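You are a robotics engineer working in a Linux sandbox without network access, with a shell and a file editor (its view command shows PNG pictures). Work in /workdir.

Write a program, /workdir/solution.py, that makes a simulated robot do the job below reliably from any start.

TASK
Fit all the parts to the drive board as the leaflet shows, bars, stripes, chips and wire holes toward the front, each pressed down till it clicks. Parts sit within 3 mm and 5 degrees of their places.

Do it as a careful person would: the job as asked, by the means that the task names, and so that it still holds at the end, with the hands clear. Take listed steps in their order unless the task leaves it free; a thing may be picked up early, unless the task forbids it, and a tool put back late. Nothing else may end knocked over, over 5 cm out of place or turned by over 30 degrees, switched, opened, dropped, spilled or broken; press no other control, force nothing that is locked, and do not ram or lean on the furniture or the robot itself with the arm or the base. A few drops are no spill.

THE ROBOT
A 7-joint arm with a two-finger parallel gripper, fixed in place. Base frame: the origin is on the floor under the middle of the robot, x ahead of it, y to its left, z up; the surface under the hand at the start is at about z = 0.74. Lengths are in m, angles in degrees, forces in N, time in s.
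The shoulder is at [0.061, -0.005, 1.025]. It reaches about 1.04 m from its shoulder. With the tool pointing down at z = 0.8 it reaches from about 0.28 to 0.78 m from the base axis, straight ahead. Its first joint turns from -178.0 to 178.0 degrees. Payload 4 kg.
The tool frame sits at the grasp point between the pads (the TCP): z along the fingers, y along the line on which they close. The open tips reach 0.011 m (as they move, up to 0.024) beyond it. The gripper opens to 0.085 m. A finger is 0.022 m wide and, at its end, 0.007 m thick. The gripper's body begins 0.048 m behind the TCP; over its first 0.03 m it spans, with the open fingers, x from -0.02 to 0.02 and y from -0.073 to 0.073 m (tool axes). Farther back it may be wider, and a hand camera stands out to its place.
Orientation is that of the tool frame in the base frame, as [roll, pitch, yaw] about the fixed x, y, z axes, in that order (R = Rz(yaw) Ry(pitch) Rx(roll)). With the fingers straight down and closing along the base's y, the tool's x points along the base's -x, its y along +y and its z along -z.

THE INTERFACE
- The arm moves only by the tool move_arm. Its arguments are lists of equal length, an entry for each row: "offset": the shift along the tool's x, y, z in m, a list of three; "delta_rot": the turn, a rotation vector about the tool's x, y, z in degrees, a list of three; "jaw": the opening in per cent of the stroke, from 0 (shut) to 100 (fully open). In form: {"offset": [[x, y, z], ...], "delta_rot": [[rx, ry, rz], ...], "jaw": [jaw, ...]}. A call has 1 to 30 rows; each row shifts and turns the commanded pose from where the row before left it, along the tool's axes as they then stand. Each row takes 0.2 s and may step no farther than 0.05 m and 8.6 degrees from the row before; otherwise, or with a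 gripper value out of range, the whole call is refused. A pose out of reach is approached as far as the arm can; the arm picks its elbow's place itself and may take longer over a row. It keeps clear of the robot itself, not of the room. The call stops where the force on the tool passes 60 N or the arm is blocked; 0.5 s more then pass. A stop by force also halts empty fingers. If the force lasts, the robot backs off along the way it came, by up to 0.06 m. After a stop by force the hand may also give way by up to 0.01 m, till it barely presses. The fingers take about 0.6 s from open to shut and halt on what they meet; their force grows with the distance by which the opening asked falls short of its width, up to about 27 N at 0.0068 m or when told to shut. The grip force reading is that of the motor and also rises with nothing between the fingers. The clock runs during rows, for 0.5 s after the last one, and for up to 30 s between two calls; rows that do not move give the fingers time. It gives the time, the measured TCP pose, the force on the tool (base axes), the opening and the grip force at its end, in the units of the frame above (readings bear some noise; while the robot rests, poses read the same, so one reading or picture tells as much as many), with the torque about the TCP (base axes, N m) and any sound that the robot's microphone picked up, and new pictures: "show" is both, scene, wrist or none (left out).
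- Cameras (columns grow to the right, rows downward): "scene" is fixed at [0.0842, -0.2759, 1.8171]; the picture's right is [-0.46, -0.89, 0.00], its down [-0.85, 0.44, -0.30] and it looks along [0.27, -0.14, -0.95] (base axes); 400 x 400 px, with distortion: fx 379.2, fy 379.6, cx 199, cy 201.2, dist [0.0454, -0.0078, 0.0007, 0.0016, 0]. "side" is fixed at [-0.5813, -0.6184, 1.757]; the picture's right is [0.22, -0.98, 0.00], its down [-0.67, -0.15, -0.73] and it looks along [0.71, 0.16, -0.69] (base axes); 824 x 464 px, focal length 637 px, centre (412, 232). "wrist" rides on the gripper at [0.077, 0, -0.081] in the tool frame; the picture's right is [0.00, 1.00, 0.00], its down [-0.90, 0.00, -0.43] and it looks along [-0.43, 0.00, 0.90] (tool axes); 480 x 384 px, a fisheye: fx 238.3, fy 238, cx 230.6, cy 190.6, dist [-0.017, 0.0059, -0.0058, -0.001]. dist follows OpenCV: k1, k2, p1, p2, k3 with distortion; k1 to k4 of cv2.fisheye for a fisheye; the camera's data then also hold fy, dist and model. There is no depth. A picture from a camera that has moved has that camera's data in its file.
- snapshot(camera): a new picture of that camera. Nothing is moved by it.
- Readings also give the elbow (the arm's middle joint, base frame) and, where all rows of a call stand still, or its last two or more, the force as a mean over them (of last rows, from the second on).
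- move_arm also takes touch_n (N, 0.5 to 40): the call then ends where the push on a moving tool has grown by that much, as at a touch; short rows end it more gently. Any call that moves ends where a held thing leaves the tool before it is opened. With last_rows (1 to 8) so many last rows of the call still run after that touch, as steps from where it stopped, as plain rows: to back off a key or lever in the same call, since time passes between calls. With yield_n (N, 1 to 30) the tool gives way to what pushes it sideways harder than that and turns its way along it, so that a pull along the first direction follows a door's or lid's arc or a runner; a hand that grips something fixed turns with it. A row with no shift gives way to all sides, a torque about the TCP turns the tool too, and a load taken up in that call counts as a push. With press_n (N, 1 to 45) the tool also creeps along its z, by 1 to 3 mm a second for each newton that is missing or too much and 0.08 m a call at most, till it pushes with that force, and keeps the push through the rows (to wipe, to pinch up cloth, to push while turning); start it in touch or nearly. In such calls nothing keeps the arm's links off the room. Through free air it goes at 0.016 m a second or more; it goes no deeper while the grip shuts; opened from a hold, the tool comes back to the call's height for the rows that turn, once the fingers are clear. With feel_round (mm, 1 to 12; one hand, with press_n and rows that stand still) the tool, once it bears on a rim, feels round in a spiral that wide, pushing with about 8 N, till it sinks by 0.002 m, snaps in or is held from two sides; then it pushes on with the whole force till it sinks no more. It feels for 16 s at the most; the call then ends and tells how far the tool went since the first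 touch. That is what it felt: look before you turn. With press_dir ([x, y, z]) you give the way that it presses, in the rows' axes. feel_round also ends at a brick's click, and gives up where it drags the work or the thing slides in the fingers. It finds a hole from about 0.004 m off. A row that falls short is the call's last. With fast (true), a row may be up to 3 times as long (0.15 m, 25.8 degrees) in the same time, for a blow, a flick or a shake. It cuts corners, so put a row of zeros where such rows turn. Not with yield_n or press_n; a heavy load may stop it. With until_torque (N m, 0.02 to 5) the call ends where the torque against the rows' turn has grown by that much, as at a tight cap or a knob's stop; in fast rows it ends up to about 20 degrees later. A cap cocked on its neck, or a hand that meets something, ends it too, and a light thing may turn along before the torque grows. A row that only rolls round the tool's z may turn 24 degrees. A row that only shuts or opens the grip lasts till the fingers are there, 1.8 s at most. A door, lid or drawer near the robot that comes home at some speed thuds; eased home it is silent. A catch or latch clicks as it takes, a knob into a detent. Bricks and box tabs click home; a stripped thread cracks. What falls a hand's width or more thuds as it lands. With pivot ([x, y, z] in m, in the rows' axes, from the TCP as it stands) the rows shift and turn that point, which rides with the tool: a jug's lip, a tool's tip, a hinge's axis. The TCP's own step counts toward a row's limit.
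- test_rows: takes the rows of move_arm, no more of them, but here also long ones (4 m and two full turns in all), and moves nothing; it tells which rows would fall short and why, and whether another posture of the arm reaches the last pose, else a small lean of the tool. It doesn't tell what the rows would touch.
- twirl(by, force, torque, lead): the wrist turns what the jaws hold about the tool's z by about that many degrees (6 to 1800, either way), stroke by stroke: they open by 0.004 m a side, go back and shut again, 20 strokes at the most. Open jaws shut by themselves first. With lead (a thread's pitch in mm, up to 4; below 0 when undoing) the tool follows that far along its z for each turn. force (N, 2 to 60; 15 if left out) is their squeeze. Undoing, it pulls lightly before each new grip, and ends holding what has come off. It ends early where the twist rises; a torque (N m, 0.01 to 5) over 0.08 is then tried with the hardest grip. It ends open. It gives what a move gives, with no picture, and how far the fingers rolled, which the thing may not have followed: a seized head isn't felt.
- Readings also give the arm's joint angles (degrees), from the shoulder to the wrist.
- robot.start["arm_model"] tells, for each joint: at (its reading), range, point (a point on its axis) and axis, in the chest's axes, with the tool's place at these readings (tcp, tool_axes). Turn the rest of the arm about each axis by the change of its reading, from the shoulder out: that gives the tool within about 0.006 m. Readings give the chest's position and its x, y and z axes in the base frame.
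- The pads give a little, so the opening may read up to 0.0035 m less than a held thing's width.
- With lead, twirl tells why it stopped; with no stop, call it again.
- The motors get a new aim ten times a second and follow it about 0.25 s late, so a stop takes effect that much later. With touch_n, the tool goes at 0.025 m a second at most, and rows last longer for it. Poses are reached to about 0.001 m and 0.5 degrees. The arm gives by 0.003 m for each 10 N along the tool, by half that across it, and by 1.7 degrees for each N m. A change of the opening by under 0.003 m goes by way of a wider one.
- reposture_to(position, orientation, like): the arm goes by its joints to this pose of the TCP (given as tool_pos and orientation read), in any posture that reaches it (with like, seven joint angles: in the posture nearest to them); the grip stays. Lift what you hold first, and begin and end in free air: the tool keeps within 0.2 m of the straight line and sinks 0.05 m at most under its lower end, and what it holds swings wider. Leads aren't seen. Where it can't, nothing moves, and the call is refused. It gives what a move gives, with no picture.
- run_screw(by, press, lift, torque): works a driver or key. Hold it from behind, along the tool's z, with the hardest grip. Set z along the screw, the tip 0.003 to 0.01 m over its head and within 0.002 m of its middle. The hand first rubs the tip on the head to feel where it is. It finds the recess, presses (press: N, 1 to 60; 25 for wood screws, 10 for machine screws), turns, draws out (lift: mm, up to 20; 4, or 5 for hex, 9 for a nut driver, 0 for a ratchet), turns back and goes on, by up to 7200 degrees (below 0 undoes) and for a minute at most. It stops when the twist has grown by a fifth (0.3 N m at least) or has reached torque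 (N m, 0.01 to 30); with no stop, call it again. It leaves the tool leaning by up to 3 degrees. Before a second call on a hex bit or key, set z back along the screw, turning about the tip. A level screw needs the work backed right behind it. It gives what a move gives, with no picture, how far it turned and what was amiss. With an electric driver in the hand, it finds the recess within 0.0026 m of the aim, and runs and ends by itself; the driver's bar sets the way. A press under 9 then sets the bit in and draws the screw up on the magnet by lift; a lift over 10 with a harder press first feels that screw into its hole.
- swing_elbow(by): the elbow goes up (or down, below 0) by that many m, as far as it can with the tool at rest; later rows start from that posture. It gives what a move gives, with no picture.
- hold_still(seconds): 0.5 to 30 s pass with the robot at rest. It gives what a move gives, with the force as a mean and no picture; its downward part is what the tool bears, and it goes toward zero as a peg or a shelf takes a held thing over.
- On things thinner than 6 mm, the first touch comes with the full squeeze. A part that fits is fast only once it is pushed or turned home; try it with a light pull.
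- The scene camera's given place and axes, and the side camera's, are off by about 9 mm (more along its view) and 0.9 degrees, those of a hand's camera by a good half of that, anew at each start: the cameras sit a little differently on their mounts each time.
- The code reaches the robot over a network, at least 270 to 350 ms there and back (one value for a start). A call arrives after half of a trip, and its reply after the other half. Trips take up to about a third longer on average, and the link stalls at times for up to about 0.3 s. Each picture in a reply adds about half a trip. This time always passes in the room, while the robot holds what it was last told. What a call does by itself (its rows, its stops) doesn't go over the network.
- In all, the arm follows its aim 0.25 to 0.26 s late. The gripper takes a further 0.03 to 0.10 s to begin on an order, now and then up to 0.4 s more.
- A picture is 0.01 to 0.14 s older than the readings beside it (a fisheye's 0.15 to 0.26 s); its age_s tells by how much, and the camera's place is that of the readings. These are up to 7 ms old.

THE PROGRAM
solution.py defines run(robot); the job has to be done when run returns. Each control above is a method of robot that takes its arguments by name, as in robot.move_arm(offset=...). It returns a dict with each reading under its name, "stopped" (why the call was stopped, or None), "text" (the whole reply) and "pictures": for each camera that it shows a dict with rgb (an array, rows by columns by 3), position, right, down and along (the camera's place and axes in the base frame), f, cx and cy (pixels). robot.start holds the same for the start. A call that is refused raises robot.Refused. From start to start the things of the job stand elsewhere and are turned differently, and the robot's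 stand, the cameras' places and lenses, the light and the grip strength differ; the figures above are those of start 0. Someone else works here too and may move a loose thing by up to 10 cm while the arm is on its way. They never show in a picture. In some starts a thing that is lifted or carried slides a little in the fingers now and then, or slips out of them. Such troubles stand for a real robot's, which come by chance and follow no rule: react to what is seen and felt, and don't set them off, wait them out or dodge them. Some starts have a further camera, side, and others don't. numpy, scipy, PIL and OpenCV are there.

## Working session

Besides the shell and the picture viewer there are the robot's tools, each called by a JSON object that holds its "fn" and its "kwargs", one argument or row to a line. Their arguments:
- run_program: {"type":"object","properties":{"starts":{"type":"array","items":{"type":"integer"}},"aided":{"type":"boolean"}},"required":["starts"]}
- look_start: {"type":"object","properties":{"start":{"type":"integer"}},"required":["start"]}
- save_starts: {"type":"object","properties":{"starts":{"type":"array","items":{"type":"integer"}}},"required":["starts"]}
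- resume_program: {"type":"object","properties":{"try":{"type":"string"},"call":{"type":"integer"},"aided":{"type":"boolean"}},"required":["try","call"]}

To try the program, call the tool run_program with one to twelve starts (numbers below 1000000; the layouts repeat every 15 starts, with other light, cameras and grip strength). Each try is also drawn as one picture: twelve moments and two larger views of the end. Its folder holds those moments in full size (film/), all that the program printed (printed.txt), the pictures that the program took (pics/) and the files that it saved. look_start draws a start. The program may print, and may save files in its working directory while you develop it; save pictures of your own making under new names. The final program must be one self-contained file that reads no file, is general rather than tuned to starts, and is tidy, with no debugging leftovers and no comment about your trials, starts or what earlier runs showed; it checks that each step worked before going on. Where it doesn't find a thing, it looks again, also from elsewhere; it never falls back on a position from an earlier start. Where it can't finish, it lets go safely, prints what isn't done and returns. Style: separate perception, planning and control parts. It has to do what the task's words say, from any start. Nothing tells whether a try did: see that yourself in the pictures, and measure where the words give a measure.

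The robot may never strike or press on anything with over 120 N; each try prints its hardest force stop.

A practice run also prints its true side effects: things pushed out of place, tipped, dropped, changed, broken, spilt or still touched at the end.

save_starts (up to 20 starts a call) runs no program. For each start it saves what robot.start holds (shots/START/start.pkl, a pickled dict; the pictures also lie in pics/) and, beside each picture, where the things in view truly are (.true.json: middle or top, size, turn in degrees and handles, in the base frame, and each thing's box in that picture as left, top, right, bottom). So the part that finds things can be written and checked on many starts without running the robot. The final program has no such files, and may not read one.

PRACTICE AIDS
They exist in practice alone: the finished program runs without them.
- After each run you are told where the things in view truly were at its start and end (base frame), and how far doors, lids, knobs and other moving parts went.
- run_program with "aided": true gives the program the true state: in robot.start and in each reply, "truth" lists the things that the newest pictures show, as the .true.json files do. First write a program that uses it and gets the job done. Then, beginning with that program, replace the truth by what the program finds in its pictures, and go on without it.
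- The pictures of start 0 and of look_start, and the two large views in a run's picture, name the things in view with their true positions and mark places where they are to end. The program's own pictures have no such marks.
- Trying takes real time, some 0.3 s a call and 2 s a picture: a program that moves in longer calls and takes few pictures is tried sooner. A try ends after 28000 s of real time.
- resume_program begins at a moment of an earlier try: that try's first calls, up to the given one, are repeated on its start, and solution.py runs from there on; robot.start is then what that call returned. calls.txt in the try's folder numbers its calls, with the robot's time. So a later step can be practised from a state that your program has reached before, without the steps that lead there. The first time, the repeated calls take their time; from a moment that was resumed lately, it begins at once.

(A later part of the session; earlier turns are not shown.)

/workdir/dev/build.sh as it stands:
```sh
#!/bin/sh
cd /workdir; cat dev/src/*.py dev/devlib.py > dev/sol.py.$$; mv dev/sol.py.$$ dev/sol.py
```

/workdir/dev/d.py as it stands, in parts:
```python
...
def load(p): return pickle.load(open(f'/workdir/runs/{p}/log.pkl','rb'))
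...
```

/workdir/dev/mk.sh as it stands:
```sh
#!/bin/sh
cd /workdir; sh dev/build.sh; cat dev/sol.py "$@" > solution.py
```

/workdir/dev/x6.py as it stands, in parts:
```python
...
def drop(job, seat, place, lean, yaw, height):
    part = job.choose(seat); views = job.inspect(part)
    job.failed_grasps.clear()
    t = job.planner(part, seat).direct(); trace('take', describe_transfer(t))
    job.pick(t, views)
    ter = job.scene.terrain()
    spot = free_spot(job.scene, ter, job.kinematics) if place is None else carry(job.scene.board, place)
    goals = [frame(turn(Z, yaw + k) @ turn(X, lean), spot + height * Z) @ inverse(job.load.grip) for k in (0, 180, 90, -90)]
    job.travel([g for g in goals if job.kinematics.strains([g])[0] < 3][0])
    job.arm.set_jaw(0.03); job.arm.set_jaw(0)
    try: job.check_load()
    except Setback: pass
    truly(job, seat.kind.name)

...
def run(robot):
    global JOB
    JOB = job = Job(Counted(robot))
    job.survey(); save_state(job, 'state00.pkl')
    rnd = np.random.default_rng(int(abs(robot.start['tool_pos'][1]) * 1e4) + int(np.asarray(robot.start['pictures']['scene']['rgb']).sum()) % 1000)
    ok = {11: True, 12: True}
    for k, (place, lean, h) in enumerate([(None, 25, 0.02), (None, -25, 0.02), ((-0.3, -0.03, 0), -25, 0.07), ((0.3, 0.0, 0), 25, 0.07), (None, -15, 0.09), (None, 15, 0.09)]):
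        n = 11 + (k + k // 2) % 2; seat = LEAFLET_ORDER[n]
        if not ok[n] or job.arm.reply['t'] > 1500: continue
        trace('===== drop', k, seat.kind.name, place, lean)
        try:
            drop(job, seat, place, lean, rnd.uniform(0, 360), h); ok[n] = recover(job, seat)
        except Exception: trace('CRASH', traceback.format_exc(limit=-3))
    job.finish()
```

```bash
cd /workdir; sed -n '/===== drop/,$p' runs/026_start1002/trace.txt | grep -v "see .* [134] at" | cut -c1-190 | head -90; for s in 1003 1007; do sed -n '/===== drop/,$p' runs/026_start$s/trace.txt | grep -E "=====|CRASH|Error|Setback|RECOV|LOST|slot" | cut -c1-160; done
```

```text
  90.3 c61 v14 ===== drop 0 red card None 25
 133.2 c69 v16 see red card 2 at [234.  47.  34.] tilt 0 flat col 0.59 edge 0.81 top 10881 front 3573 moved [-0.1  0.  -0.1][ 0.  -0.  -0.1]
 133.2 c69 v16 take red card x w40 lean -7>-8 gaps 6.0 6.0 cost 0.9 FINAL
 148.3 c78 v17 grasp False [-0.2  0.2 -0.5][0.  0.  0.2] [-0.2  0.2  0.1]
 150.5 c79 v17 closed 39.8 40.0 [ 0.1 -0.2 -0.1] 31.1
 153.4 c81 v17 lifted 39.8 [ 0.1  0.2 -0.1] []
 163.4 c87 v17 TRUTH {'name': 'red card', 'centre': [0.311, -0.395, 0.777], 'size': [0.04, 0.007, 0.047], 'yaw': -69.0, 'tilt': 25, 'foot_top_z': [0.754, 0.799]}
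 174.1 c93 v17 slot 0 True 0.7 4.52 [-0.6 -0.2  0.3]
 178.7 c96 v17 slot 1 True 0.51 3.32 [-0.5 -1.  -0.5]
 183.0 c99 v17 slot -1 True -1.3 6.62 [0.4 0.  0.5]
 188.2 c102 v17 slot 0.5 True 0.4 -0.38 [ 0.3 -1.3 -0.1]
 188.2 c102 v17 put True [ 0.4  0.2 -0.4] [ 0.3 -1.3 -0.1]
 207.1 c114 v19 see red card 2 at [233.  47.  34.] tilt 0 flat col 0.57 edge 0.76 top 11341 front 2552 moved [-0.1  0.1 -0.1][-0.  0.  0.]
 207.1 c114 v19 TRUTH {'name': 'red card', 'centre': [0.605, -0.143, 0.774], 'size': [0.04, 0.007, 0.047], 'yaw': -90.0, 'tilt': 0, 'foot_top_z': [0.751, 0.798]}
 207.1 c114 v19 RECOVERED
 207.1 c114 v19 ===== drop 1 purple card None -25
 227.0 c123 v21 see purple card 2 at [-290.   14.   35.] tilt 0 col 0.57 edge 0.82 top 13799 front 2733 moved [ 0.  -0.3  0.8][-0.1 -0.  -0. ]
 227.0 c123 v21 take purple card y w2 lean 0>-0 gaps 6.0 6.0 cost 1.0 FINAL
 243.4 c132 v22 grasp False [ 1.1 -0.3  0.1][-0.3 -0.   0.1] [ 0.5 -0.2  0.5]
 245.1 c133 v22 closed 1.7 2.0 [-0.7 -0.3  0.1] 24.3
 248.0 c135 v22 lifted 1.7 [ 0.   0.1 -0.1] []
 262.8 c142 v22 lost None [ 0.3 -0.4  0.8] 0.0
 282.3 c155 v25 parts 19 of 19 sought ['purple card']
 282.3 c155 v25 TRUTH {'name': 'purple card', 'centre': [0.346, -0.406, 0.743], 'size': [0.04, 0.007, 0.047], 'yaw': -117.0, 'tilt': 94, 'foot_top_z': [0.737, 0.748]}
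 295.6 c163 v27 see purple card 2 at [ 497. -211.    3.] tilt 94 flat col 0.62 edge 0.82 top 13673 front 4503 moved [ 0.2 -0.1  0.2][ 0.  -0.  -0.2]
 295.6 c163 v27 TRUTH {'name': 'purple card', 'centre': [0.346, -0.406, 0.743], 'size': [0.04, 0.007, 0.047], 'yaw': -117.0, 'tilt': 94, 'foot_top_z': [0.737, 0.748]}
 295.6 c163 v27 plan purple card x w40 lean -37>57 gaps 6.0 6.0 cost 13.0 
 311.7 c172 v28 grasp False [0.1 0.4 0.6][ 0.1  0.1 -0.3] [0.1 0.1 0.5]
 313.9 c173 v28 felt True [ 0.5  0.1 -3. ] [-0.4  0.2  0.2]
 316.6 c175 v28 closed 40.0 40.0 [-0.4  0.2  1.9] 30.4
 319.5 c177 v28 lifted 40.0 [ 0.1  0.1 -0.1] []
 331.8 c183 v29 held 0.52 [ 0.6 -0.1  0.3][ 0.   1.7 -0.1]
 336.7 c186 v29 slot 0 True -0.62 6.74 [ 0.  -0.4 -0.3]
 340.4 c189 v29 slot 1 True 1.09 8.24 [ 0.1 -0.1  0.1]
 344.6 c192 v29 slot -1 True 0.09 7.24 [-0.2 -0.2 -0.5]
 348.8 c195 v29 slot 0.5 True -0.01 7.44 [-1.1 -0.6 -0.4]
 354.1 c198 v29 slot -0.5 True -1.01 1.54 [0.3 0.2 0.8]
 354.1 c198 v29 put True [-1.  -0.9  1.5] [0.3 0.2 0.8]
 373.3 c210 v31 see purple card 2 at [-289.   14.   35.] tilt 0 col 0.72 edge 0.77 top 17385 front 3900 moved [ 0.  -0.1  0.2][ 0.  -0.  -0.1]
 373.3 c210 v31 TRUTH {'name': 'purple card', 'centre': [0.573, 0.38, 0.774], 'size': [0.04, 0.007, 0.047], 'yaw': -90.0, 'tilt': 0, 'foot_top_z': [0.751, 0.798]}
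 373.3 c210 v31 RECOVERED
 373.3 c210 v31 ===== drop 2 purple card (-0.3, -0.03, 0) -25
 384.4 c218 v33 see purple card 2 at [-289.   14.   35.] tilt 0 col 0.58 edge 0.76 top 16365 front 2528 moved [ 0.1 -0.2 -0.1][ 0.3 -0.  -0. ]
 384.4 c218 v33 take purple card y w2 lean -0>-0 gaps 6.0 6.0 cost 1.0 FINAL
 400.3 c227 v34 grasp False [ 0.1 -0.2 -0.3][-0.1  0.  -0.3] [-0.5 -0.4  0.4]
 401.9 c228 v34 closed 1.3 2.0 [-0.3  0.1 -0. ] 24.0
 404.8 c230 v34 lifted 1.3 [ 0.1 -0.1  0.1] []
 413.2 c236 v34 lost None [0.6 0.4 0.9] 0.0
 432.8 c249 v37 parts 19 of 19 sought ['purple card']
 432.8 c249 v37 TRUTH {'name': 'purple card', 'centre': [0.562, 0.382, 0.761], 'size': [0.04, 0.007, 0.047], 'yaw': -103.0, 'tilt': 94, 'foot_top_z': [0.755, 0.766]}
 452.3 c258 v39 see purple card 2 at [-291.    3.   21.] tilt 94 flat col 0.41 edge 0.83 top 8543 front 4311 moved [0.1 0.  0. ][ 0.  -0.  -0.1]
 452.3 c258 v39 TRUTH {'name': 'purple card', 'centre': [0.562, 0.382, 0.761], 'size': [0.04, 0.007, 0.047], 'yaw': -103.0, 'tilt': 94, 'foot_top_z': [0.755, 0.766]}
 452.3 c258 v39 plan purple card x w40 lean -4>-4 gaps 6.0 6.0 cost 18.4 
 467.7 c267 v40 grasp False [ 0.8 -1.2 -1.1][0.1 0.  0.2] [-0.7  0.   0.3]
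 469.5 c268 v40 felt False [ 1.1 -0.4 -3.1] [-1.  -0.5  0. ]
 471.1 c269 v40 closed 40.1 40.0 [ 0.3 -1.3  1.9] 30.9
 474.2 c271 v40 lifted 40.1 [ 0.2 -0.1 -0.1] []
 487.0 c277 v41 held 0.86 [ 0.4 -0.2 -0.3][ 0.  -0.2 -0.1]
 492.3 c280 v41 put True [ 1.5 -0.8 -0.2] [ 0.4 -0.2  0.8]
 510.5 c292 v43 see purple card 2 at [ 486. -243.    3.] tilt 94 flat col 0.54 edge 0.85 top 14330 front 5202 moved [-0. -0. -0.][-0.   0.   0.1]
 510.5 c292 v43 TRUTH {'name': 'purple card', 'centre': [0.314, -0.395, 0.743], 'size': [0.04, 0.007, 0.047], 'yaw': -73.0, 'tilt': 94, 'foot_top_z': [0.737, 0.748]}
 510.5 c292 v43 plan purple card x w40 lean -45>49 gaps 6.0 6.0 cost 12.5 
 527.0 c301 v44 grasp False [ 0.5 -0.6 -0.1][ 0.1 -0.2  0.5] [ 0.8 -0.2  1. ]
 528.9 c302 v44 felt True [ 0.6  0.4 -2.6] [ 0.   0.1 -0.2]
 531.6 c304 v44 closed 40.1 40.0 [0.2 0.1 0. ] 31.1
 534.5 c306 v44 lifted 40.1 [-0.1  0.1  0. ] []
 547.4 c312 v45 held 0.70 [0.6 0.  0.1][-0.1  0.4 -0.3]
 552.9 c315 v45 slot 0 True 0.08 3.59 [0.  0.4 0.7]
 556.9 c318 v45 slot 1 True 0.98 8.59 [0.8 0.3 0.4]
 562.4 c321 v45 slot -1 True -1.12 1.69 [-0.4  0.7  1.1]
 562.4 c321 v45 put True [-1.1 -0.2  1.7] [-0.4  0.7  1.1]
 581.8 c333 v47 see purple card 2 at [-290.   14.   35.] tilt 0 flat col 0.72 edge 0.73 top 17117 front 3607 moved [0.2 0.  0.3][-0.  0.  0.]
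 581.8 c333 v47 TRUTH {'name': 'purple card', 'centre': [0.572, 0.381, 0.774], 'size': [0.04, 0.007, 0.047], 'yaw': -90.0, 'tilt': 0, 'foot_top_z': [0.751, 0.798]}
 581.8 c333 v47 RECOVERED
 581.8 c333 v47 ===== drop 3 red card (0.3, 0.0, 0) 25
 596.4 c341 v49 see red card 2 at [233.  47.  35.] tilt 0 flat col 0.49 edge 0.81 top 8315 front 2010 moved [-0.1  0.1  0.1][  0.   0. 180.]
 596.4 c341 v49 take red card x w40 lean -8>-8 gaps 6.0 6.0 cost 0.9 FINAL
 610.2 c350 v50 grasp False [0.  0.5 0.5][-0.  -0.  -0.2] [-1.1  0.3 -0.8]
 611.9 c351 v50 closed 39.8 40.0 [ 0.1 -0.2  0.2] 30.7
 614.8 c353 v50 lifted 39.8 [-0.  -0.3 -0.1] []
 626.1 c359 v50 TRUTH {'name': 'red card', 'centre': [0.568, -0.214, 0.824], 'size': [0.04, 0.007, 0.047], 'yaw': 62.0, 'tilt': 25, 'foot_top_z': [0.801, 0.847]}
 638.5 c365 v50 slot 0 True 0.64 -0.13 [-0.2 -0.6 -0.3]
 638.5 c365 v50 put True [ 0.6  0.1 -0.1] [-0.2 -0.6 -0.3]
 657.4 c377 v52 see red card 2 at [234.  48.  34.] tilt 0 flat col 0.59 edge 0.74 top 11201 front 2314 moved [-0.1  0.1 -0.1][-0.  0.  0.]
 657.4 c377 v52 TRUTH {'name': 'red card', 'centre': [0.606, -0.143, 0.774], 'size': [0.04, 0.007, 0.047], 'yaw': -90.0, 'tilt': 0, 'foot_top_z': [0.751, 0.798]}
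 657.4 c377 v52 RECOVERED
 657.4 c377 v52 ===== drop 4 red card None -15
 670.0 c385 v54 see red card 2 at [234.  48.  35.] tilt 0 flat col 0.54 edge 0.81 top 8235 front 2096 moved [-0.1 -0.1  0.1][  0.    0.  179.9]
 670.0 c385 v54 take red card x w40 lean -8>-8 gaps 6.0 6.0 cost 0.9 FINAL
 683.6 c394 v55 grasp False [-0.1  0.7  0. ][-0.1  0.1  0. ] [ 0.1  0.3 -0.5]
  92.9 c61 v14 ===== drop 0 red card None 25
 181.4 c93 v17 slot 0 True -0.1 -0.15 [-0.7  0.5  0.3]
 200.1 c105 v19 RECOVERED
 200.1 c105 v19 ===== drop 1 purple card None -25
 268.8 c138 v22 slot 0 True 0.54 0.13 [-0.2  0.1  0. ]
 285.6 c150 v24 RECOVERED
 285.6 c150 v24 ===== drop 2 purple card (-0.3, -0.03, 0) -25
 344.4 c183 v27 slot 0 True -0.0 0.27 [-0.4 -0.6  0.3]
 362.1 c195 v29 RECOVERED
 362.1 c195 v29 ===== drop 3 red card (0.3, 0.0, 0) 25
 415.5 c227 v32 slot 0 True 0.5 5.52 [-0.3 -0.6  0.4]
 419.8 c230 v32 slot 1 True 1.0 7.02 [0.  0.8 0. ]
 424.9 c233 v32 slot -1 True -0.7 -0.08 [-0.5 -0.4  1.3]
 462.9 c254 v36 RECOVERED
 462.9 c254 v36 ===== drop 4 red card None -15
 522.6 c286 v39 slot 0 True 0.15 0.16 [-0.1  0.7 -0.7]
 540.9 c298 v41 RECOVERED
 540.9 c298 v41 ===== drop 5 purple card None 15
 606.0 c331 v44 slot 0 True 0.6 0.21 [-0.5  0.5  0.3]
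 623.9 c343 v46 RECOVERED
  94.0 c62 v14 ===== drop 0 red card None 25
 182.0 c94 v17 slot 0 True 0.06 0.37 [-0.4 -0.6  0.6]
 199.4 c106 v19 RECOVERED
 199.4 c106 v19 ===== drop 1 purple card None -25
 267.6 c141 v22 slot 0 True 0.31 0.31 [0.  0.5 0.9]
 284.7 c153 v24 RECOVERED
 284.7 c153 v24 ===== drop 2 purple card (-0.3, -0.03, 0) -25
 338.0 c186 v27 slot 0 True 0.7 7.64 [-0.1  0.2 -0.5]
 343.2 c189 v27 slot 1 True 0.47 0.94 [-0.9  0.5  0.5]
 360.3 c201 v29 RECOVERED
 360.3 c201 v29 ===== drop 3 red card (0.3, 0.0, 0) 25
 416.1 c234 v32 slot 0 True -0.3 0.85 [-1.3 -0.3  0.7]
 433.6 c246 v34 RECOVERED
 433.6 c246 v34 ===== drop 4 red card None -15
 494.2 c279 v37 slot 0 True -0.51 0.63 [ 0.8 -0.5 -0.5]
 511.7 c291 v39 RECOVERED
 511.7 c291 v39 ===== drop 5 purple card None 15
 580.3 c326 v42 slot 0 True -0.4 -0.03 [-0.2  0.6  0.4]
 597.6 c338 v44 RECOVERED
```

```bash
cd /workdir; sed -i 's/job.arm.set_jaw(0.03); job.arm.set_jaw(0)/job.arm.set_jaw(job.arm.opening + 0.025); job.arm.shift(0.04 * Z, 0.02); job.arm.set_jaw(0)/; s/(None, -15, 0.09), (None, 15, 0.09)\]/((0.03, 0.02, 0), -15, 0.09), (None, 15, 0.09)]/' dev/x6.py; sh dev/mk.sh dev/x6.py
```

```text
(no output)
```

{"fn": "run_program", "kwargs": {
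  "starts": [1000,1003,1007,1008],
  "aided": true
}}

```text
start 1000: the program ran to its end; ended at 1780 s after 1106 calls; force stops 0; side effects: none; picture: runs/027_start1000/film.png
truly, at the start (base frame, m): film capacitor middle [0.284, -0.423, 0.75], turned 45.0 degrees; film capacitor middle [0.652, -0.047, 0.747], turned 142.0 degrees; red fuse middle [0.371, -0.569, 0.744], turned 154.0 degrees; blue fuse middle [0.681, 0.025, 0.744], turned -35.0 degrees; orange fuse middle [0.26, -0.319, 0.744], turned 99.0 degrees; three-way connector middle [0.436, -0.61, 0.752], turned -106.0 degrees; two-way connector middle [0.205, -0.472, 0.752], turned 51.0 degrees; four-way connector middle [0.575, -0.099, 0.752], turned -99.0 degrees; cube relay middle [0.58, -0.439, 0.756], turned -157.0 degrees; cube relay middle [0.18, -0.691, 0.756], turned 120.0 degrees; cube relay middle [0.48, -0.158, 0.756], turned -32.0 degrees; red card middle [0.319, -0.588, 0.774], turned -135.0 degrees; purple card middle [0.653, -0.216, 0.774], turned -138.0 degrees; ring inductor middle [0.527, -0.236, 0.768], turned -129.0 degrees; power module middle [0.422, -0.251, 0.753], turned 45.0 degrees; round capacitor middle [0.809, -0.18, 0.764], turned -34.0 degrees
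truly, at the end (base frame, m): film capacitor middle [0.284, -0.423, 0.75], turned 45.0 degrees; film capacitor middle [0.652, -0.047, 0.747], turned 142.0 degrees; red fuse middle [0.371, -0.569, 0.744], turned 154.0 degrees; blue fuse middle [0.681, 0.025, 0.744], turned -35.0 degrees; orange fuse middle [0.26, -0.319, 0.744], turned 99.0 degrees; three-way connector middle [0.436, -0.61, 0.752], turned -106.0 degrees; two-way connector middle [0.205, -0.472, 0.752], turned 51.0 degrees; four-way connector middle [0.575, -0.099, 0.752], turned -99.0 degrees; cube relay middle [0.58, -0.439, 0.756], turned -157.0 degrees; cube relay middle [0.18, -0.691, 0.756], turned 120.0 degrees; cube relay middle [0.48, -0.158, 0.756], turned -32.0 degrees; red card middle [0.02, -0.503, 0.743], turned -1.0 degrees; purple card middle [0.654, -0.215, 0.774], turned -138.0 degrees; ring inductor middle [0.527, -0.237, 0.768], turned -129.0 degrees; power module middle [0.422, -0.251, 0.753], turned 45.0 degrees; round capacitor middle [0.809, -0.18, 0.764], turned -34.0 degrees

start 1003: the program ran to its end; ended at 1751 s after 1135 calls; force stops 0; side effects: drive card purple on the floor; picture: runs/027_start1003/film.png
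truly, at the start (base frame, m): film capacitor middle [0.448, -0.275, 0.747], turned 24.0 degrees; film capacitor middle [0.441, 0.29, 0.747], turned -12.0 degrees; red fuse middle [0.396, -0.079, 0.744], turned -108.0 degrees; blue fuse middle [0.379, 0.135, 0.744], turned 60.0 degrees; orange fuse middle [0.379, -0.134, 0.744], turned 176.0 degrees; three-way connector middle [0.71, -0.276, 0.752], turned 90.0 degrees; two-way connector middle [0.339, -0.252, 0.752], turned 114.0 degrees; four-way connector middle [0.667, 0.045, 0.756], turned -4.0 degrees; cube relay middle [0.673, 0.342, 0.756], turned 51.0 degrees; cube relay middle [0.56, -0.24, 0.756], turned 146.0 degrees; cube relay middle [0.409, -0.021, 0.756], turned 28.0 degrees; red card middle [0.591, -0.29, 0.774], turned -90.0 degrees; purple card middle [0.573, 0.23, 0.774], turned -90.0 degrees; ring inductor middle [0.559, 0.121, 0.755], turned 37.0 degrees; power module middle [0.525, 0.341, 0.753], turned -42.0 degrees; round capacitor middle [0.726, 0.252, 0.752], turned 86.0 degrees
truly, at the end (base frame, m): film capacitor middle [0.448, -0.275, 0.747], turned 24.0 degrees; film capacitor middle [0.441, 0.29, 0.747], turned -12.0 degrees; red fuse middle [0.396, -0.079, 0.744], turned -108.0 degrees; blue fuse middle [0.379, 0.135, 0.744], turned 60.0 degrees; orange fuse middle [0.379, -0.134, 0.744], turned 176.0 degrees; three-way connector middle [0.71, -0.276, 0.752], turned 90.0 degrees; two-way connector middle [0.339, -0.252, 0.752], turned 114.0 degrees; four-way connector middle [0.667, 0.045, 0.756], turned -4.0 degrees; cube relay middle [0.673, 0.342, 0.756], turned 51.0 degrees; cube relay middle [0.56, -0.24, 0.756], turned 146.0 degrees; cube relay middle [0.409, -0.021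, 0.756], turned 28.0 degrees; red card middle [0.346, -0.399, 0.743], turned 65.0 degrees; purple card middle [0.171, -0.568, 0.003], turned -9.0 degrees; ring inductor middle [0.559, 0.121, 0.755], turned 37.0 degrees; power module middle [0.525, 0.342, 0.753], turned -41.0 degrees; round capacitor middle [0.726, 0.252, 0.752], turned 86.0 degrees

start 1007: the program ran to its end; ended at 1253 s after 837 calls; force stops 0; side effects: none; picture: runs/027_start1007/film.png
truly, at the start (base frame, m): film capacitor middle [0.357, -0.548, 0.75], turned 145.0 degrees; film capacitor middle [0.467, -0.201, 0.747], turned -101.0 degrees; red fuse middle [0.32, -0.726, 0.744], turned 117.0 degrees; blue fuse middle [0.521, -0.159, 0.744], turned 172.0 degrees; orange fuse middle [0.09, -0.545, 0.744], turned 61.0 degrees; three-way connector middle [0.338, -0.267, 0.752], turned 125.0 degrees; two-way connector middle [0.279, -0.411, 0.752], turned -140.0 degrees; four-way connector middle [0.377, -0.24, 0.752], turned -69.0 degrees; cube relay middle [0.423, -0.26, 0.756], turned 142.0 degrees; cube relay middle [0.318, -0.781, 0.756], turned 45.0 degrees; cube relay middle [0.783, -0.322, 0.751], turned 49.0 degrees; red card middle [0.319, -0.588, 0.774], turned -135.0 degrees; purple card middle [0.681, -0.224, 0.774], turned -133.0 degrees; ring inductor middle [0.728, -0.079, 0.759], turned 146.0 degrees; power module middle [0.592, -0.086, 0.753], turned -96.0 degrees; round capacitor middle [0.537, -0.216, 0.764], turned -43.0 degrees
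truly, at the end (base frame, m): film capacitor middle [0.357, -0.548, 0.75], turned 145.0 degrees; film capacitor middle [0.467, -0.201, 0.747], turned -101.0 degrees; red fuse middle [0.32, -0.726, 0.744], turned 117.0 degrees; blue fuse middle [0.521, -0.159, 0.744], turned 172.0 degrees; orange fuse middle [0.09, -0.545, 0.744], turned 61.0 degrees; three-way connector middle [0.338, -0.267, 0.752], turned 125.0 degrees; two-way connector middle [0.279, -0.411, 0.752], turned -140.0 degrees; four-way connector middle [0.377, -0.24, 0.752], turned -69.0 degrees; cube relay middle [0.423, -0.26, 0.756], turned 142.0 degrees; cube relay middle [0.318, -0.781, 0.756], turned 45.0 degrees; cube relay middle [0.783, -0.322, 0.751], turned 49.0 degrees; red card middle [0.567, 0.056, 0.743], turned 81.0 degrees; purple card middle [0.531, 0.038, 0.745], turned -171.0 degrees; ring inductor middle [0.728, -0.079, 0.759], turned 146.0 degrees; power module middle [0.592, -0.086, 0.753], turned -96.0 degrees; round capacitor middle [0.537, -0.216, 0.764], turned -43.0 degrees

start 1008: the program ran to its end; ended at 1408 s after 858 calls; force stops 0; side effects: none; picture: runs/027_start1008/film.png
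truly, at the start (base frame, m): film capacitor middle [0.415, -0.255, 0.747], turned 34.0 degrees; film capacitor middle [0.588, -0.107, 0.747], turned -125.0 degrees; red fuse middle [0.153, -0.513, 0.744], turned 61.0 degrees; blue fuse middle [0.564, -0.003, 0.744], turned -170.0 degrees; orange fuse middle [0.425, -0.495, 0.744], turned -156.0 degrees; three-way connector middle [0.266, -0.697, 0.752], turned 40.0 degrees; two-way connector middle [0.363, -0.282, 0.752], turned -106.0 degrees; four-way connector middle [0.863, -0.303, 0.752], turned 171.0 degrees; cube relay middle [0.51, -0.183, 0.756], turned 36.0 degrees; cube relay middle [0.221, -0.429, 0.756], turned 23.0 degrees; cube relay middle [0.869, -0.087, 0.756], turned 147.0 degrees; red card middle [0.394, -0.542, 0.774], turned -138.0 degrees; purple card middle [0.75, -0.146, 0.774], turned -138.0 degrees; ring inductor middle [0.783, 0.003, 0.759], turned 82.0 degrees; power module middle [0.792, -0.192, 0.763], turned -138.0 degrees; round capacitor middle [0.667, -0.212, 0.764], turned -61.0 degrees
truly, at the end (base frame, m): film capacitor middle [0.415, -0.255, 0.747], turned 34.0 degrees; film capacitor middle [0.588, -0.107, 0.747], turned -125.0 degrees; red fuse middle [0.153, -0.513, 0.744], turned 61.0 degrees; blue fuse middle [0.564, -0.003, 0.744], turned -170.0 degrees; orange fuse middle [0.425, -0.495, 0.744], turned -156.0 degrees; three-way connector middle [0.266, -0.697, 0.752], turned 40.0 degrees; two-way connector middle [0.363, -0.282, 0.752], turned -106.0 degrees; four-way connector middle [0.863, -0.303, 0.752], turned 171.0 degrees; cube relay middle [0.51, -0.183, 0.756], turned 36.0 degrees; cube relay middle [0.221, -0.429, 0.756], turned 23.0 degrees; cube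 relay middle [0.869, -0.087, 0.756], turned 147.0 degrees; red card middle [0.016, -0.508, 0.743], turned -18.0 degrees; purple card middle [0.022, -0.471, 0.744], turned -104.0 degrees; ring inductor middle [0.783, 0.003, 0.759], turned 82.0 degrees; power module middle [0.792, -0.192, 0.763], turned -138.0 degrees; round capacitor middle [0.667, -0.212, 0.764], turned -61.0 degrees
```

```bash
cd /workdir; for s in 1000 1003 1007 1008; do echo "### $s"; sed -n '/===== drop/,$p' runs/027_start$s/trace.txt | grep -E "=====|CRASH|Error|Setback|RECOV|LOST|plan|slot" | sed -E 's/^ *[0-9.]+ //; s/(slot [-0-9.]+) True ([-0-9.]+) ([-0-9.]+).*/s(\2,\3)/' | awk '/s\(/{printf "%s ", $3; next}{print}' | cut -c1-230; done | head -150
```

```text
### 1000
c61 v14 ===== drop 0 red card None 25
c287 v66 CRASH Traceback (most recent call last):
c287 v66 ===== drop 1 purple card None -25
c340 v75 plan purple card rough w40 lean 0>-0 gaps 6.0 6.0 cost 19.5 
c371 v78 plan purple card x w40 lean -44>49 gaps 6.0 6.0 cost 13.2 
c401 v82 >> Setback the purple card slipped out of the fingers
c409 v84 plan purple card x w40 lean -45>49 gaps 6.0 6.0 cost 13.0 
s(1.65,7.74) s(1.65,7.34) s(-1.46,6.94) s(0.37,7.64) s(-1.04,0.74) c458 v88 RECOVERED
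c458 v88 ===== drop 2 purple card (-0.3, -0.03, 0) -25
c506 v96 plan purple card x w40 lean -45>49 gaps 6.0 6.0 cost 12.4 
s(-0.59,0.97) c544 v100 RECOVERED
c544 v100 ===== drop 3 red card (0.3, 0.0, 0) 25
c728 v146 CRASH Traceback (most recent call last):
c728 v146 ===== drop 4 red card (0.03, 0.02, 0) -15
c912 v192 CRASH Traceback (most recent call last):
c912 v192 ===== drop 5 purple card None 15
c966 v201 plan purple card x w40 lean -3>-3 gaps 6.0 6.0 cost 17.2 
c999 v205 plan purple card x w40 lean -45>49 gaps 6.0 6.0 cost 13.2 
c1013 v206 >> Setback the fingers missed the purple card
c1022 v208 plan purple card x w40 lean 52>-42 gaps 6.0 6.0 cost 13.5 
c1036 v209 >> Setback the fingers missed the purple card
c1045 v211 plan purple card x w40 lean -45>49 gaps 6.0 6.0 cost 15.2 
c1059 v212 >> Setback the fingers missed the purple card
c1068 v214 plan purple card x w40 lean 52>-42 gaps 6.0 6.0 cost 15.4 
s(0.02,0.91) c1103 v218 RECOVERED
### 1003
c61 v14 ===== drop 0 red card None 25
c286 v66 CRASH Traceback (most recent call last):
c286 v66 ===== drop 1 purple card None -25
c336 v74 plan purple card x w40 lean 4>4 gaps 6.0 6.0 cost 16.3 
c368 v78 plan purple card x w40 lean -51>49 gaps 6.0 6.0 cost 12.7 
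s(0.39,6.48) s(0.59,7.18) s(-1.41,7.28) s(-0.21,0.58) c414 v82 RECOVERED
c414 v82 ===== drop 2 purple card (-0.3, -0.03, 0) -25
c463 v90 plan purple card x w40 lean -4>-4 gaps 6.0 6.0 cost 16.2 
c495 v94 plan purple card x w40 lean -24>60 gaps 6.0 6.0 cost 10.0 
s(-1.22,8.37) s(1.18,5.27) s(-0.52,8.27) s(0.38,6.67) s(-0.02,1.47) c540 v98 RECOVERED
c540 v98 ===== drop 3 red card (0.3, 0.0, 0) 25
c724 v144 CRASH Traceback (most recent call last):
c724 v144 ===== drop 4 red card (0.03, 0.02, 0) -15
c908 v190 CRASH Traceback (most recent call last):
c908 v190 ===== drop 5 purple card None 15
c1132 v242 CRASH Traceback (most recent call last):
### 1007
c62 v14 ===== drop 0 red card None 25
c287 v66 CRASH Traceback (most recent call last):
c287 v66 ===== drop 1 purple card None -25
c335 v74 plan purple card x w40 lean -46>49 gaps 6.0 6.0 cost 13.2 
c349 v75 >> Setback the fingers missed the purple card
c358 v77 plan purple card x w40 lean 47>-49 gaps 6.0 6.0 cost 13.6 
c370 v78 >> Setback the fingers missed the purple card
c379 v80 plan purple card x w40 lean -39>57 gaps 6.0 6.0 cost 15.6 
c391 v81 >> Setback the fingers missed the purple card
c400 v83 plan purple card x w40 lean 46>-49 gaps 6.0 6.0 cost 15.4 
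c414 v84 >> Setback the fingers missed the purple card
c427 v87 plan purple card x w40 lean 46>-49 gaps 6.0 6.0 cost 17.4 
c441 v88 >> Setback the fingers missed the purple card
c450 v90 plan purple card x w40 lean -38>57 gaps 6.0 6.0 cost 17.5 
c464 v91 >> Setback the fingers missed the purple card
c464 v91 LOST
c464 v91 ===== drop 3 red card (0.3, 0.0, 0) 25
c650 v137 CRASH Traceback (most recent call last):
c650 v137 ===== drop 4 red card (0.03, 0.02, 0) -15
c834 v183 CRASH Traceback (most recent call last):
### 1008
c62 v14 ===== drop 0 red card None 25
c287 v66 CRASH Traceback (most recent call last):
c287 v66 ===== drop 1 purple card None -25
c337 v74 plan purple card x w40 lean -3>-3 gaps 6.0 6.0 cost 17.3 
c370 v78 plan purple card x w40 lean -45>49 gaps 6.0 6.0 cost 13.2 
c384 v79 >> Setback the fingers missed the purple card
c393 v81 plan purple card x w40 lean 45>-49 gaps 6.0 6.0 cost 13.4 
c407 v82 >> Setback the fingers missed the purple card
c417 v84 plan purple card x w40 lean -46>49 gaps 6.0 6.0 cost 16.4 
c431 v85 >> Setback the fingers missed the purple card
c440 v87 plan purple card x w40 lean 45>-49 gaps 6.0 6.0 cost 15.4 
c454 v88 >> Setback the fingers missed the purple card
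c463 v90 plan purple card x w40 lean 7>-4 gaps 6.0 6.0 cost 16.1 
c486 v92 LOST
c486 v92 ===== drop 3 red card (0.3, 0.0, 0) 25
c671 v138 CRASH Traceback (most recent call last):
c671 v138 ===== drop 4 red card (0.03, 0.02, 0) -15
c855 v184 CRASH Traceback (most recent call last):
```

```bash
cd /workdir; sed -n '/===== drop 0/,/===== drop 3/p' runs/027_start1007/trace.txt | grep -E "TRUTH|grasp|felt|closed|plan|see .* 2 at" | cut -c1-175 | head -36; grep -E "TRUTH" runs/027_start1008/trace.txt | cut -c1-150 | sed -n '1,4p'; cat > dev/m2.py <<'E'
import sys, cv2, numpy as np, pickle
ims=[]
for a in sys.argv[1:]:
    run,i=a.split(':')
    im=np.ascontiguousarray(pickle.load(open(f'/workdir/runs/{run}/views/{int(i):03d}.pkl','rb'))['rgb'][...,::-1]); cv2.putText(im,a,(5,20),0,0.6,(0,255,255),2); ims.append(im)
while len(ims)%3: ims.append(ims[0]*0)
cv2.imwrite('/workdir/v/a.png',np.vstack([np.hstack(ims[k:k+3]) for k in range(0,len(ims),3)]))
E
python3 dev/m2.py 027_start1007:18 027_start1007:19 027_start1007:74 027_start1007:75 027_start1008:18 027_start1000:19
```

```text
 136.6 c70 v16 see red card 2 at [230.  33.  35.] tilt 0 flat col 0.41 edge 0.69 top 11524 front 1764 moved [ 0.1 -0.1 -0. ][ 0.7 -0.4 -0.1]
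 153.8 c79 v17 grasp False [-0.5  0.4 -1. ][ 0.  -0.2 -0.1] [-0.1  0.4  0.1]
 155.4 c80 v17 closed 40.4 40.0 [-0.1  0.1 -0. ] 30.4
 193.7 c103 v20 TRUTH {'name': 'red card', 'centre': [0.552, 0.047, 0.743], 'size': [0.04, 0.007, 0.047], 'yaw': 80.0, 'tilt': 91, 'foot_top_z': [0.739, 0.747]}
 465.0 c295 v68 see purple card 2 at [-283.   32.   35.] tilt 0 flat col 0.80 edge 0.78 top 12593 front 5261 moved [0.2 0.  0.3][-0.  0. -0.]
 480.4 c304 v69 grasp False [-0.8 -0.2 -0.2][ 0.1 -0.  -0.4] [ 0.4  0.1 -0.2]
 481.9 c305 v69 closed 40.0 40.0 [0.1 0.2 0.1] 30.7
 515.2 c327 v72 TRUTH {'name': 'purple card', 'centre': [0.526, 0.031, 0.747], 'size': [0.04, 0.007, 0.047], 'yaw': -171.0, 'tilt': 94, 'foot_top_z': [0.737, 0.757]}
 528.8 c335 v74 see purple card 2 at [-354. -258.    8.] tilt 93 col 0.55 edge 0.85 top 8076 front 1908 moved [0.6 0.  1.1][-1.3 -0.4 -0.2]
 528.8 c335 v74 TRUTH {'name': 'purple card', 'centre': [0.526, 0.031, 0.747], 'size': [0.04, 0.007, 0.047], 'yaw': -171.0, 'tilt': 94, 'foot_top_z': [0.737, 0.757]}
 528.8 c335 v74 plan purple card x w40 lean -46>49 gaps 6.0 6.0 cost 13.2 
 543.1 c344 v75 grasp False [-0.4  0.3  0. ][ 0.1 -0.  -0. ] [ 0.7 -0.1  0.1]
 544.9 c345 v75 felt True [-0.2 -0.1 -1.5] [-0.2  0.3  0.7]
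 547.5 c347 v75 closed 33.9 40.0 [-0.2 -0.5  0.1] 31.1
 563.9 c358 v77 see purple card 2 at [-356. -258.    8.] tilt 95 col 0.49 edge 0.76 top 6816 front 1849 moved [ 0.  -0.1 -0. ][ 0.7 -0.2  0.1]
 563.9 c358 v77 TRUTH {'name': 'purple card', 'centre': [0.527, 0.033, 0.747], 'size': [0.04, 0.007, 0.047], 'yaw': -170.0, 'tilt': 94, 'foot_top_z': [0.737, 0.757]}
 563.9 c358 v77 plan purple card x w40 lean 47>-49 gaps 6.0 6.0 cost 13.6 
 580.4 c367 v78 grasp False [-0.   1.1 -0.9][0.1 0.  0.1] [ 0.7  0.8 -0.2]
 582.2 c368 v78 closed 29.7 40.0 [ 0. -0.  0.] 30.8
 597.1 c379 v80 see purple card 2 at [-357. -258.    8.] tilt 94 col 0.41 edge 0.76 top 4833 front 1827 moved [-0.5 -0.1  5. ][  2.  -13.6  -0.9]
 597.1 c379 v80 TRUTH {'name': 'purple card', 'centre': [0.528, 0.033, 0.747], 'size': [0.04, 0.007, 0.047], 'yaw': -170.0, 'tilt': 94, 'foot_top_z': [0.737, 0.757]}
 597.1 c379 v80 plan purple card x w40 lean -39>57 gaps 6.0 6.0 cost 15.6 
 616.3 c388 v81 grasp False [-0.5  0.7  0.1][0.3 0.5 0.2] [-0.4 -0.2  0.8]
 618.5 c389 v81 closed 15.8 40.0 [ 1.  -0.3  2.7] 27.1
 636.7 c400 v83 see purple card 2 at [-353. -264.    6.] tilt 94 col 0.49 edge 0.78 top 6874 front 1653 moved [-0.1  0.2 -0.2][-0.5 -1.1 -0.5]
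 636.7 c400 v83 TRUTH {'name': 'purple card', 'centre': [0.521, 0.035, 0.746], 'size': [0.04, 0.007, 0.047], 'yaw': -172.0, 'tilt': 94, 'foot_top_z': [0.737, 0.755]}
 636.7 c400 v83 plan purple card x w40 lean 46>-49 gaps 6.0 6.0 cost 15.4 
 652.7 c409 v84 grasp False [ 0.7 -0.7 -0.2][ 0.1 -0.   0.1] [-0.5 -0.8 -0.8]
 654.6 c410 v84 felt True [-1.1  0.2 -2. ] [-0.8 -0.3  0.2]
 657.7 c412 v84 closed 33.7 40.0 [-0.   0.1  1.5] 30.2
 681.4 c427 v87 see purple card 2 at [-355. -263.    6.] tilt 94 col 0.43 edge 0.76 top 6134 front 1504 moved [ 1.6 -0.8  1.6][-0.5 -0.7 -0.2]
 681.4 c427 v87 TRUTH {'name': 'purple card', 'centre': [0.524, 0.035, 0.746], 'size': [0.04, 0.007, 0.047], 'yaw': -172.0, 'tilt': 94, 'foot_top_z': [0.737, 0.755]}
 681.4 c427 v87 plan purple card x w40 lean 46>-49 gaps 6.0 6.0 cost 17.4 
 696.5 c436 v88 grasp False [-0.4  1.3  0.8][ 0.2 -0.1  0. ] [-0.5  0.4  0.6]
 698.3 c437 v88 felt True [ 0.1  0.  -2. ] [ 0.9 -1.1  0.2]
 700.9 c439 v88 closed 34.1 40.0 [0.  0.  0.7] 30.9
 211.8 c103 v20 TRUTH {'name': 'red card', 'centre': [0.025, -0.499, 0.743], 'size': [0.04, 0.007, 0.047], 'yaw': -6.0, 'tilt': 91, 'foot_top_z': [0.7
 576.7 c329 v72 TRUTH {'name': 'purple card', 'centre': [0.031, -0.436, 0.743], 'size': [0.04, 0.007, 0.047], 'yaw': -9.0, 'tilt': 94, 'foot_top_z': [
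 592.7 c337 v74 TRUTH {'name': 'purple card', 'centre': [0.031, -0.436, 0.743], 'size': [0.04, 0.007, 0.047], 'yaw': -9.0, 'tilt': 94, 'foot_top_z': [
 649.5 c370 v78 TRUTH {'name': 'purple card', 'centre': [0.022, -0.469, 0.747], 'size': [0.04, 0.007, 0.047], 'yaw': -98.0, 'tilt': 94, 'foot_top_z': 
```

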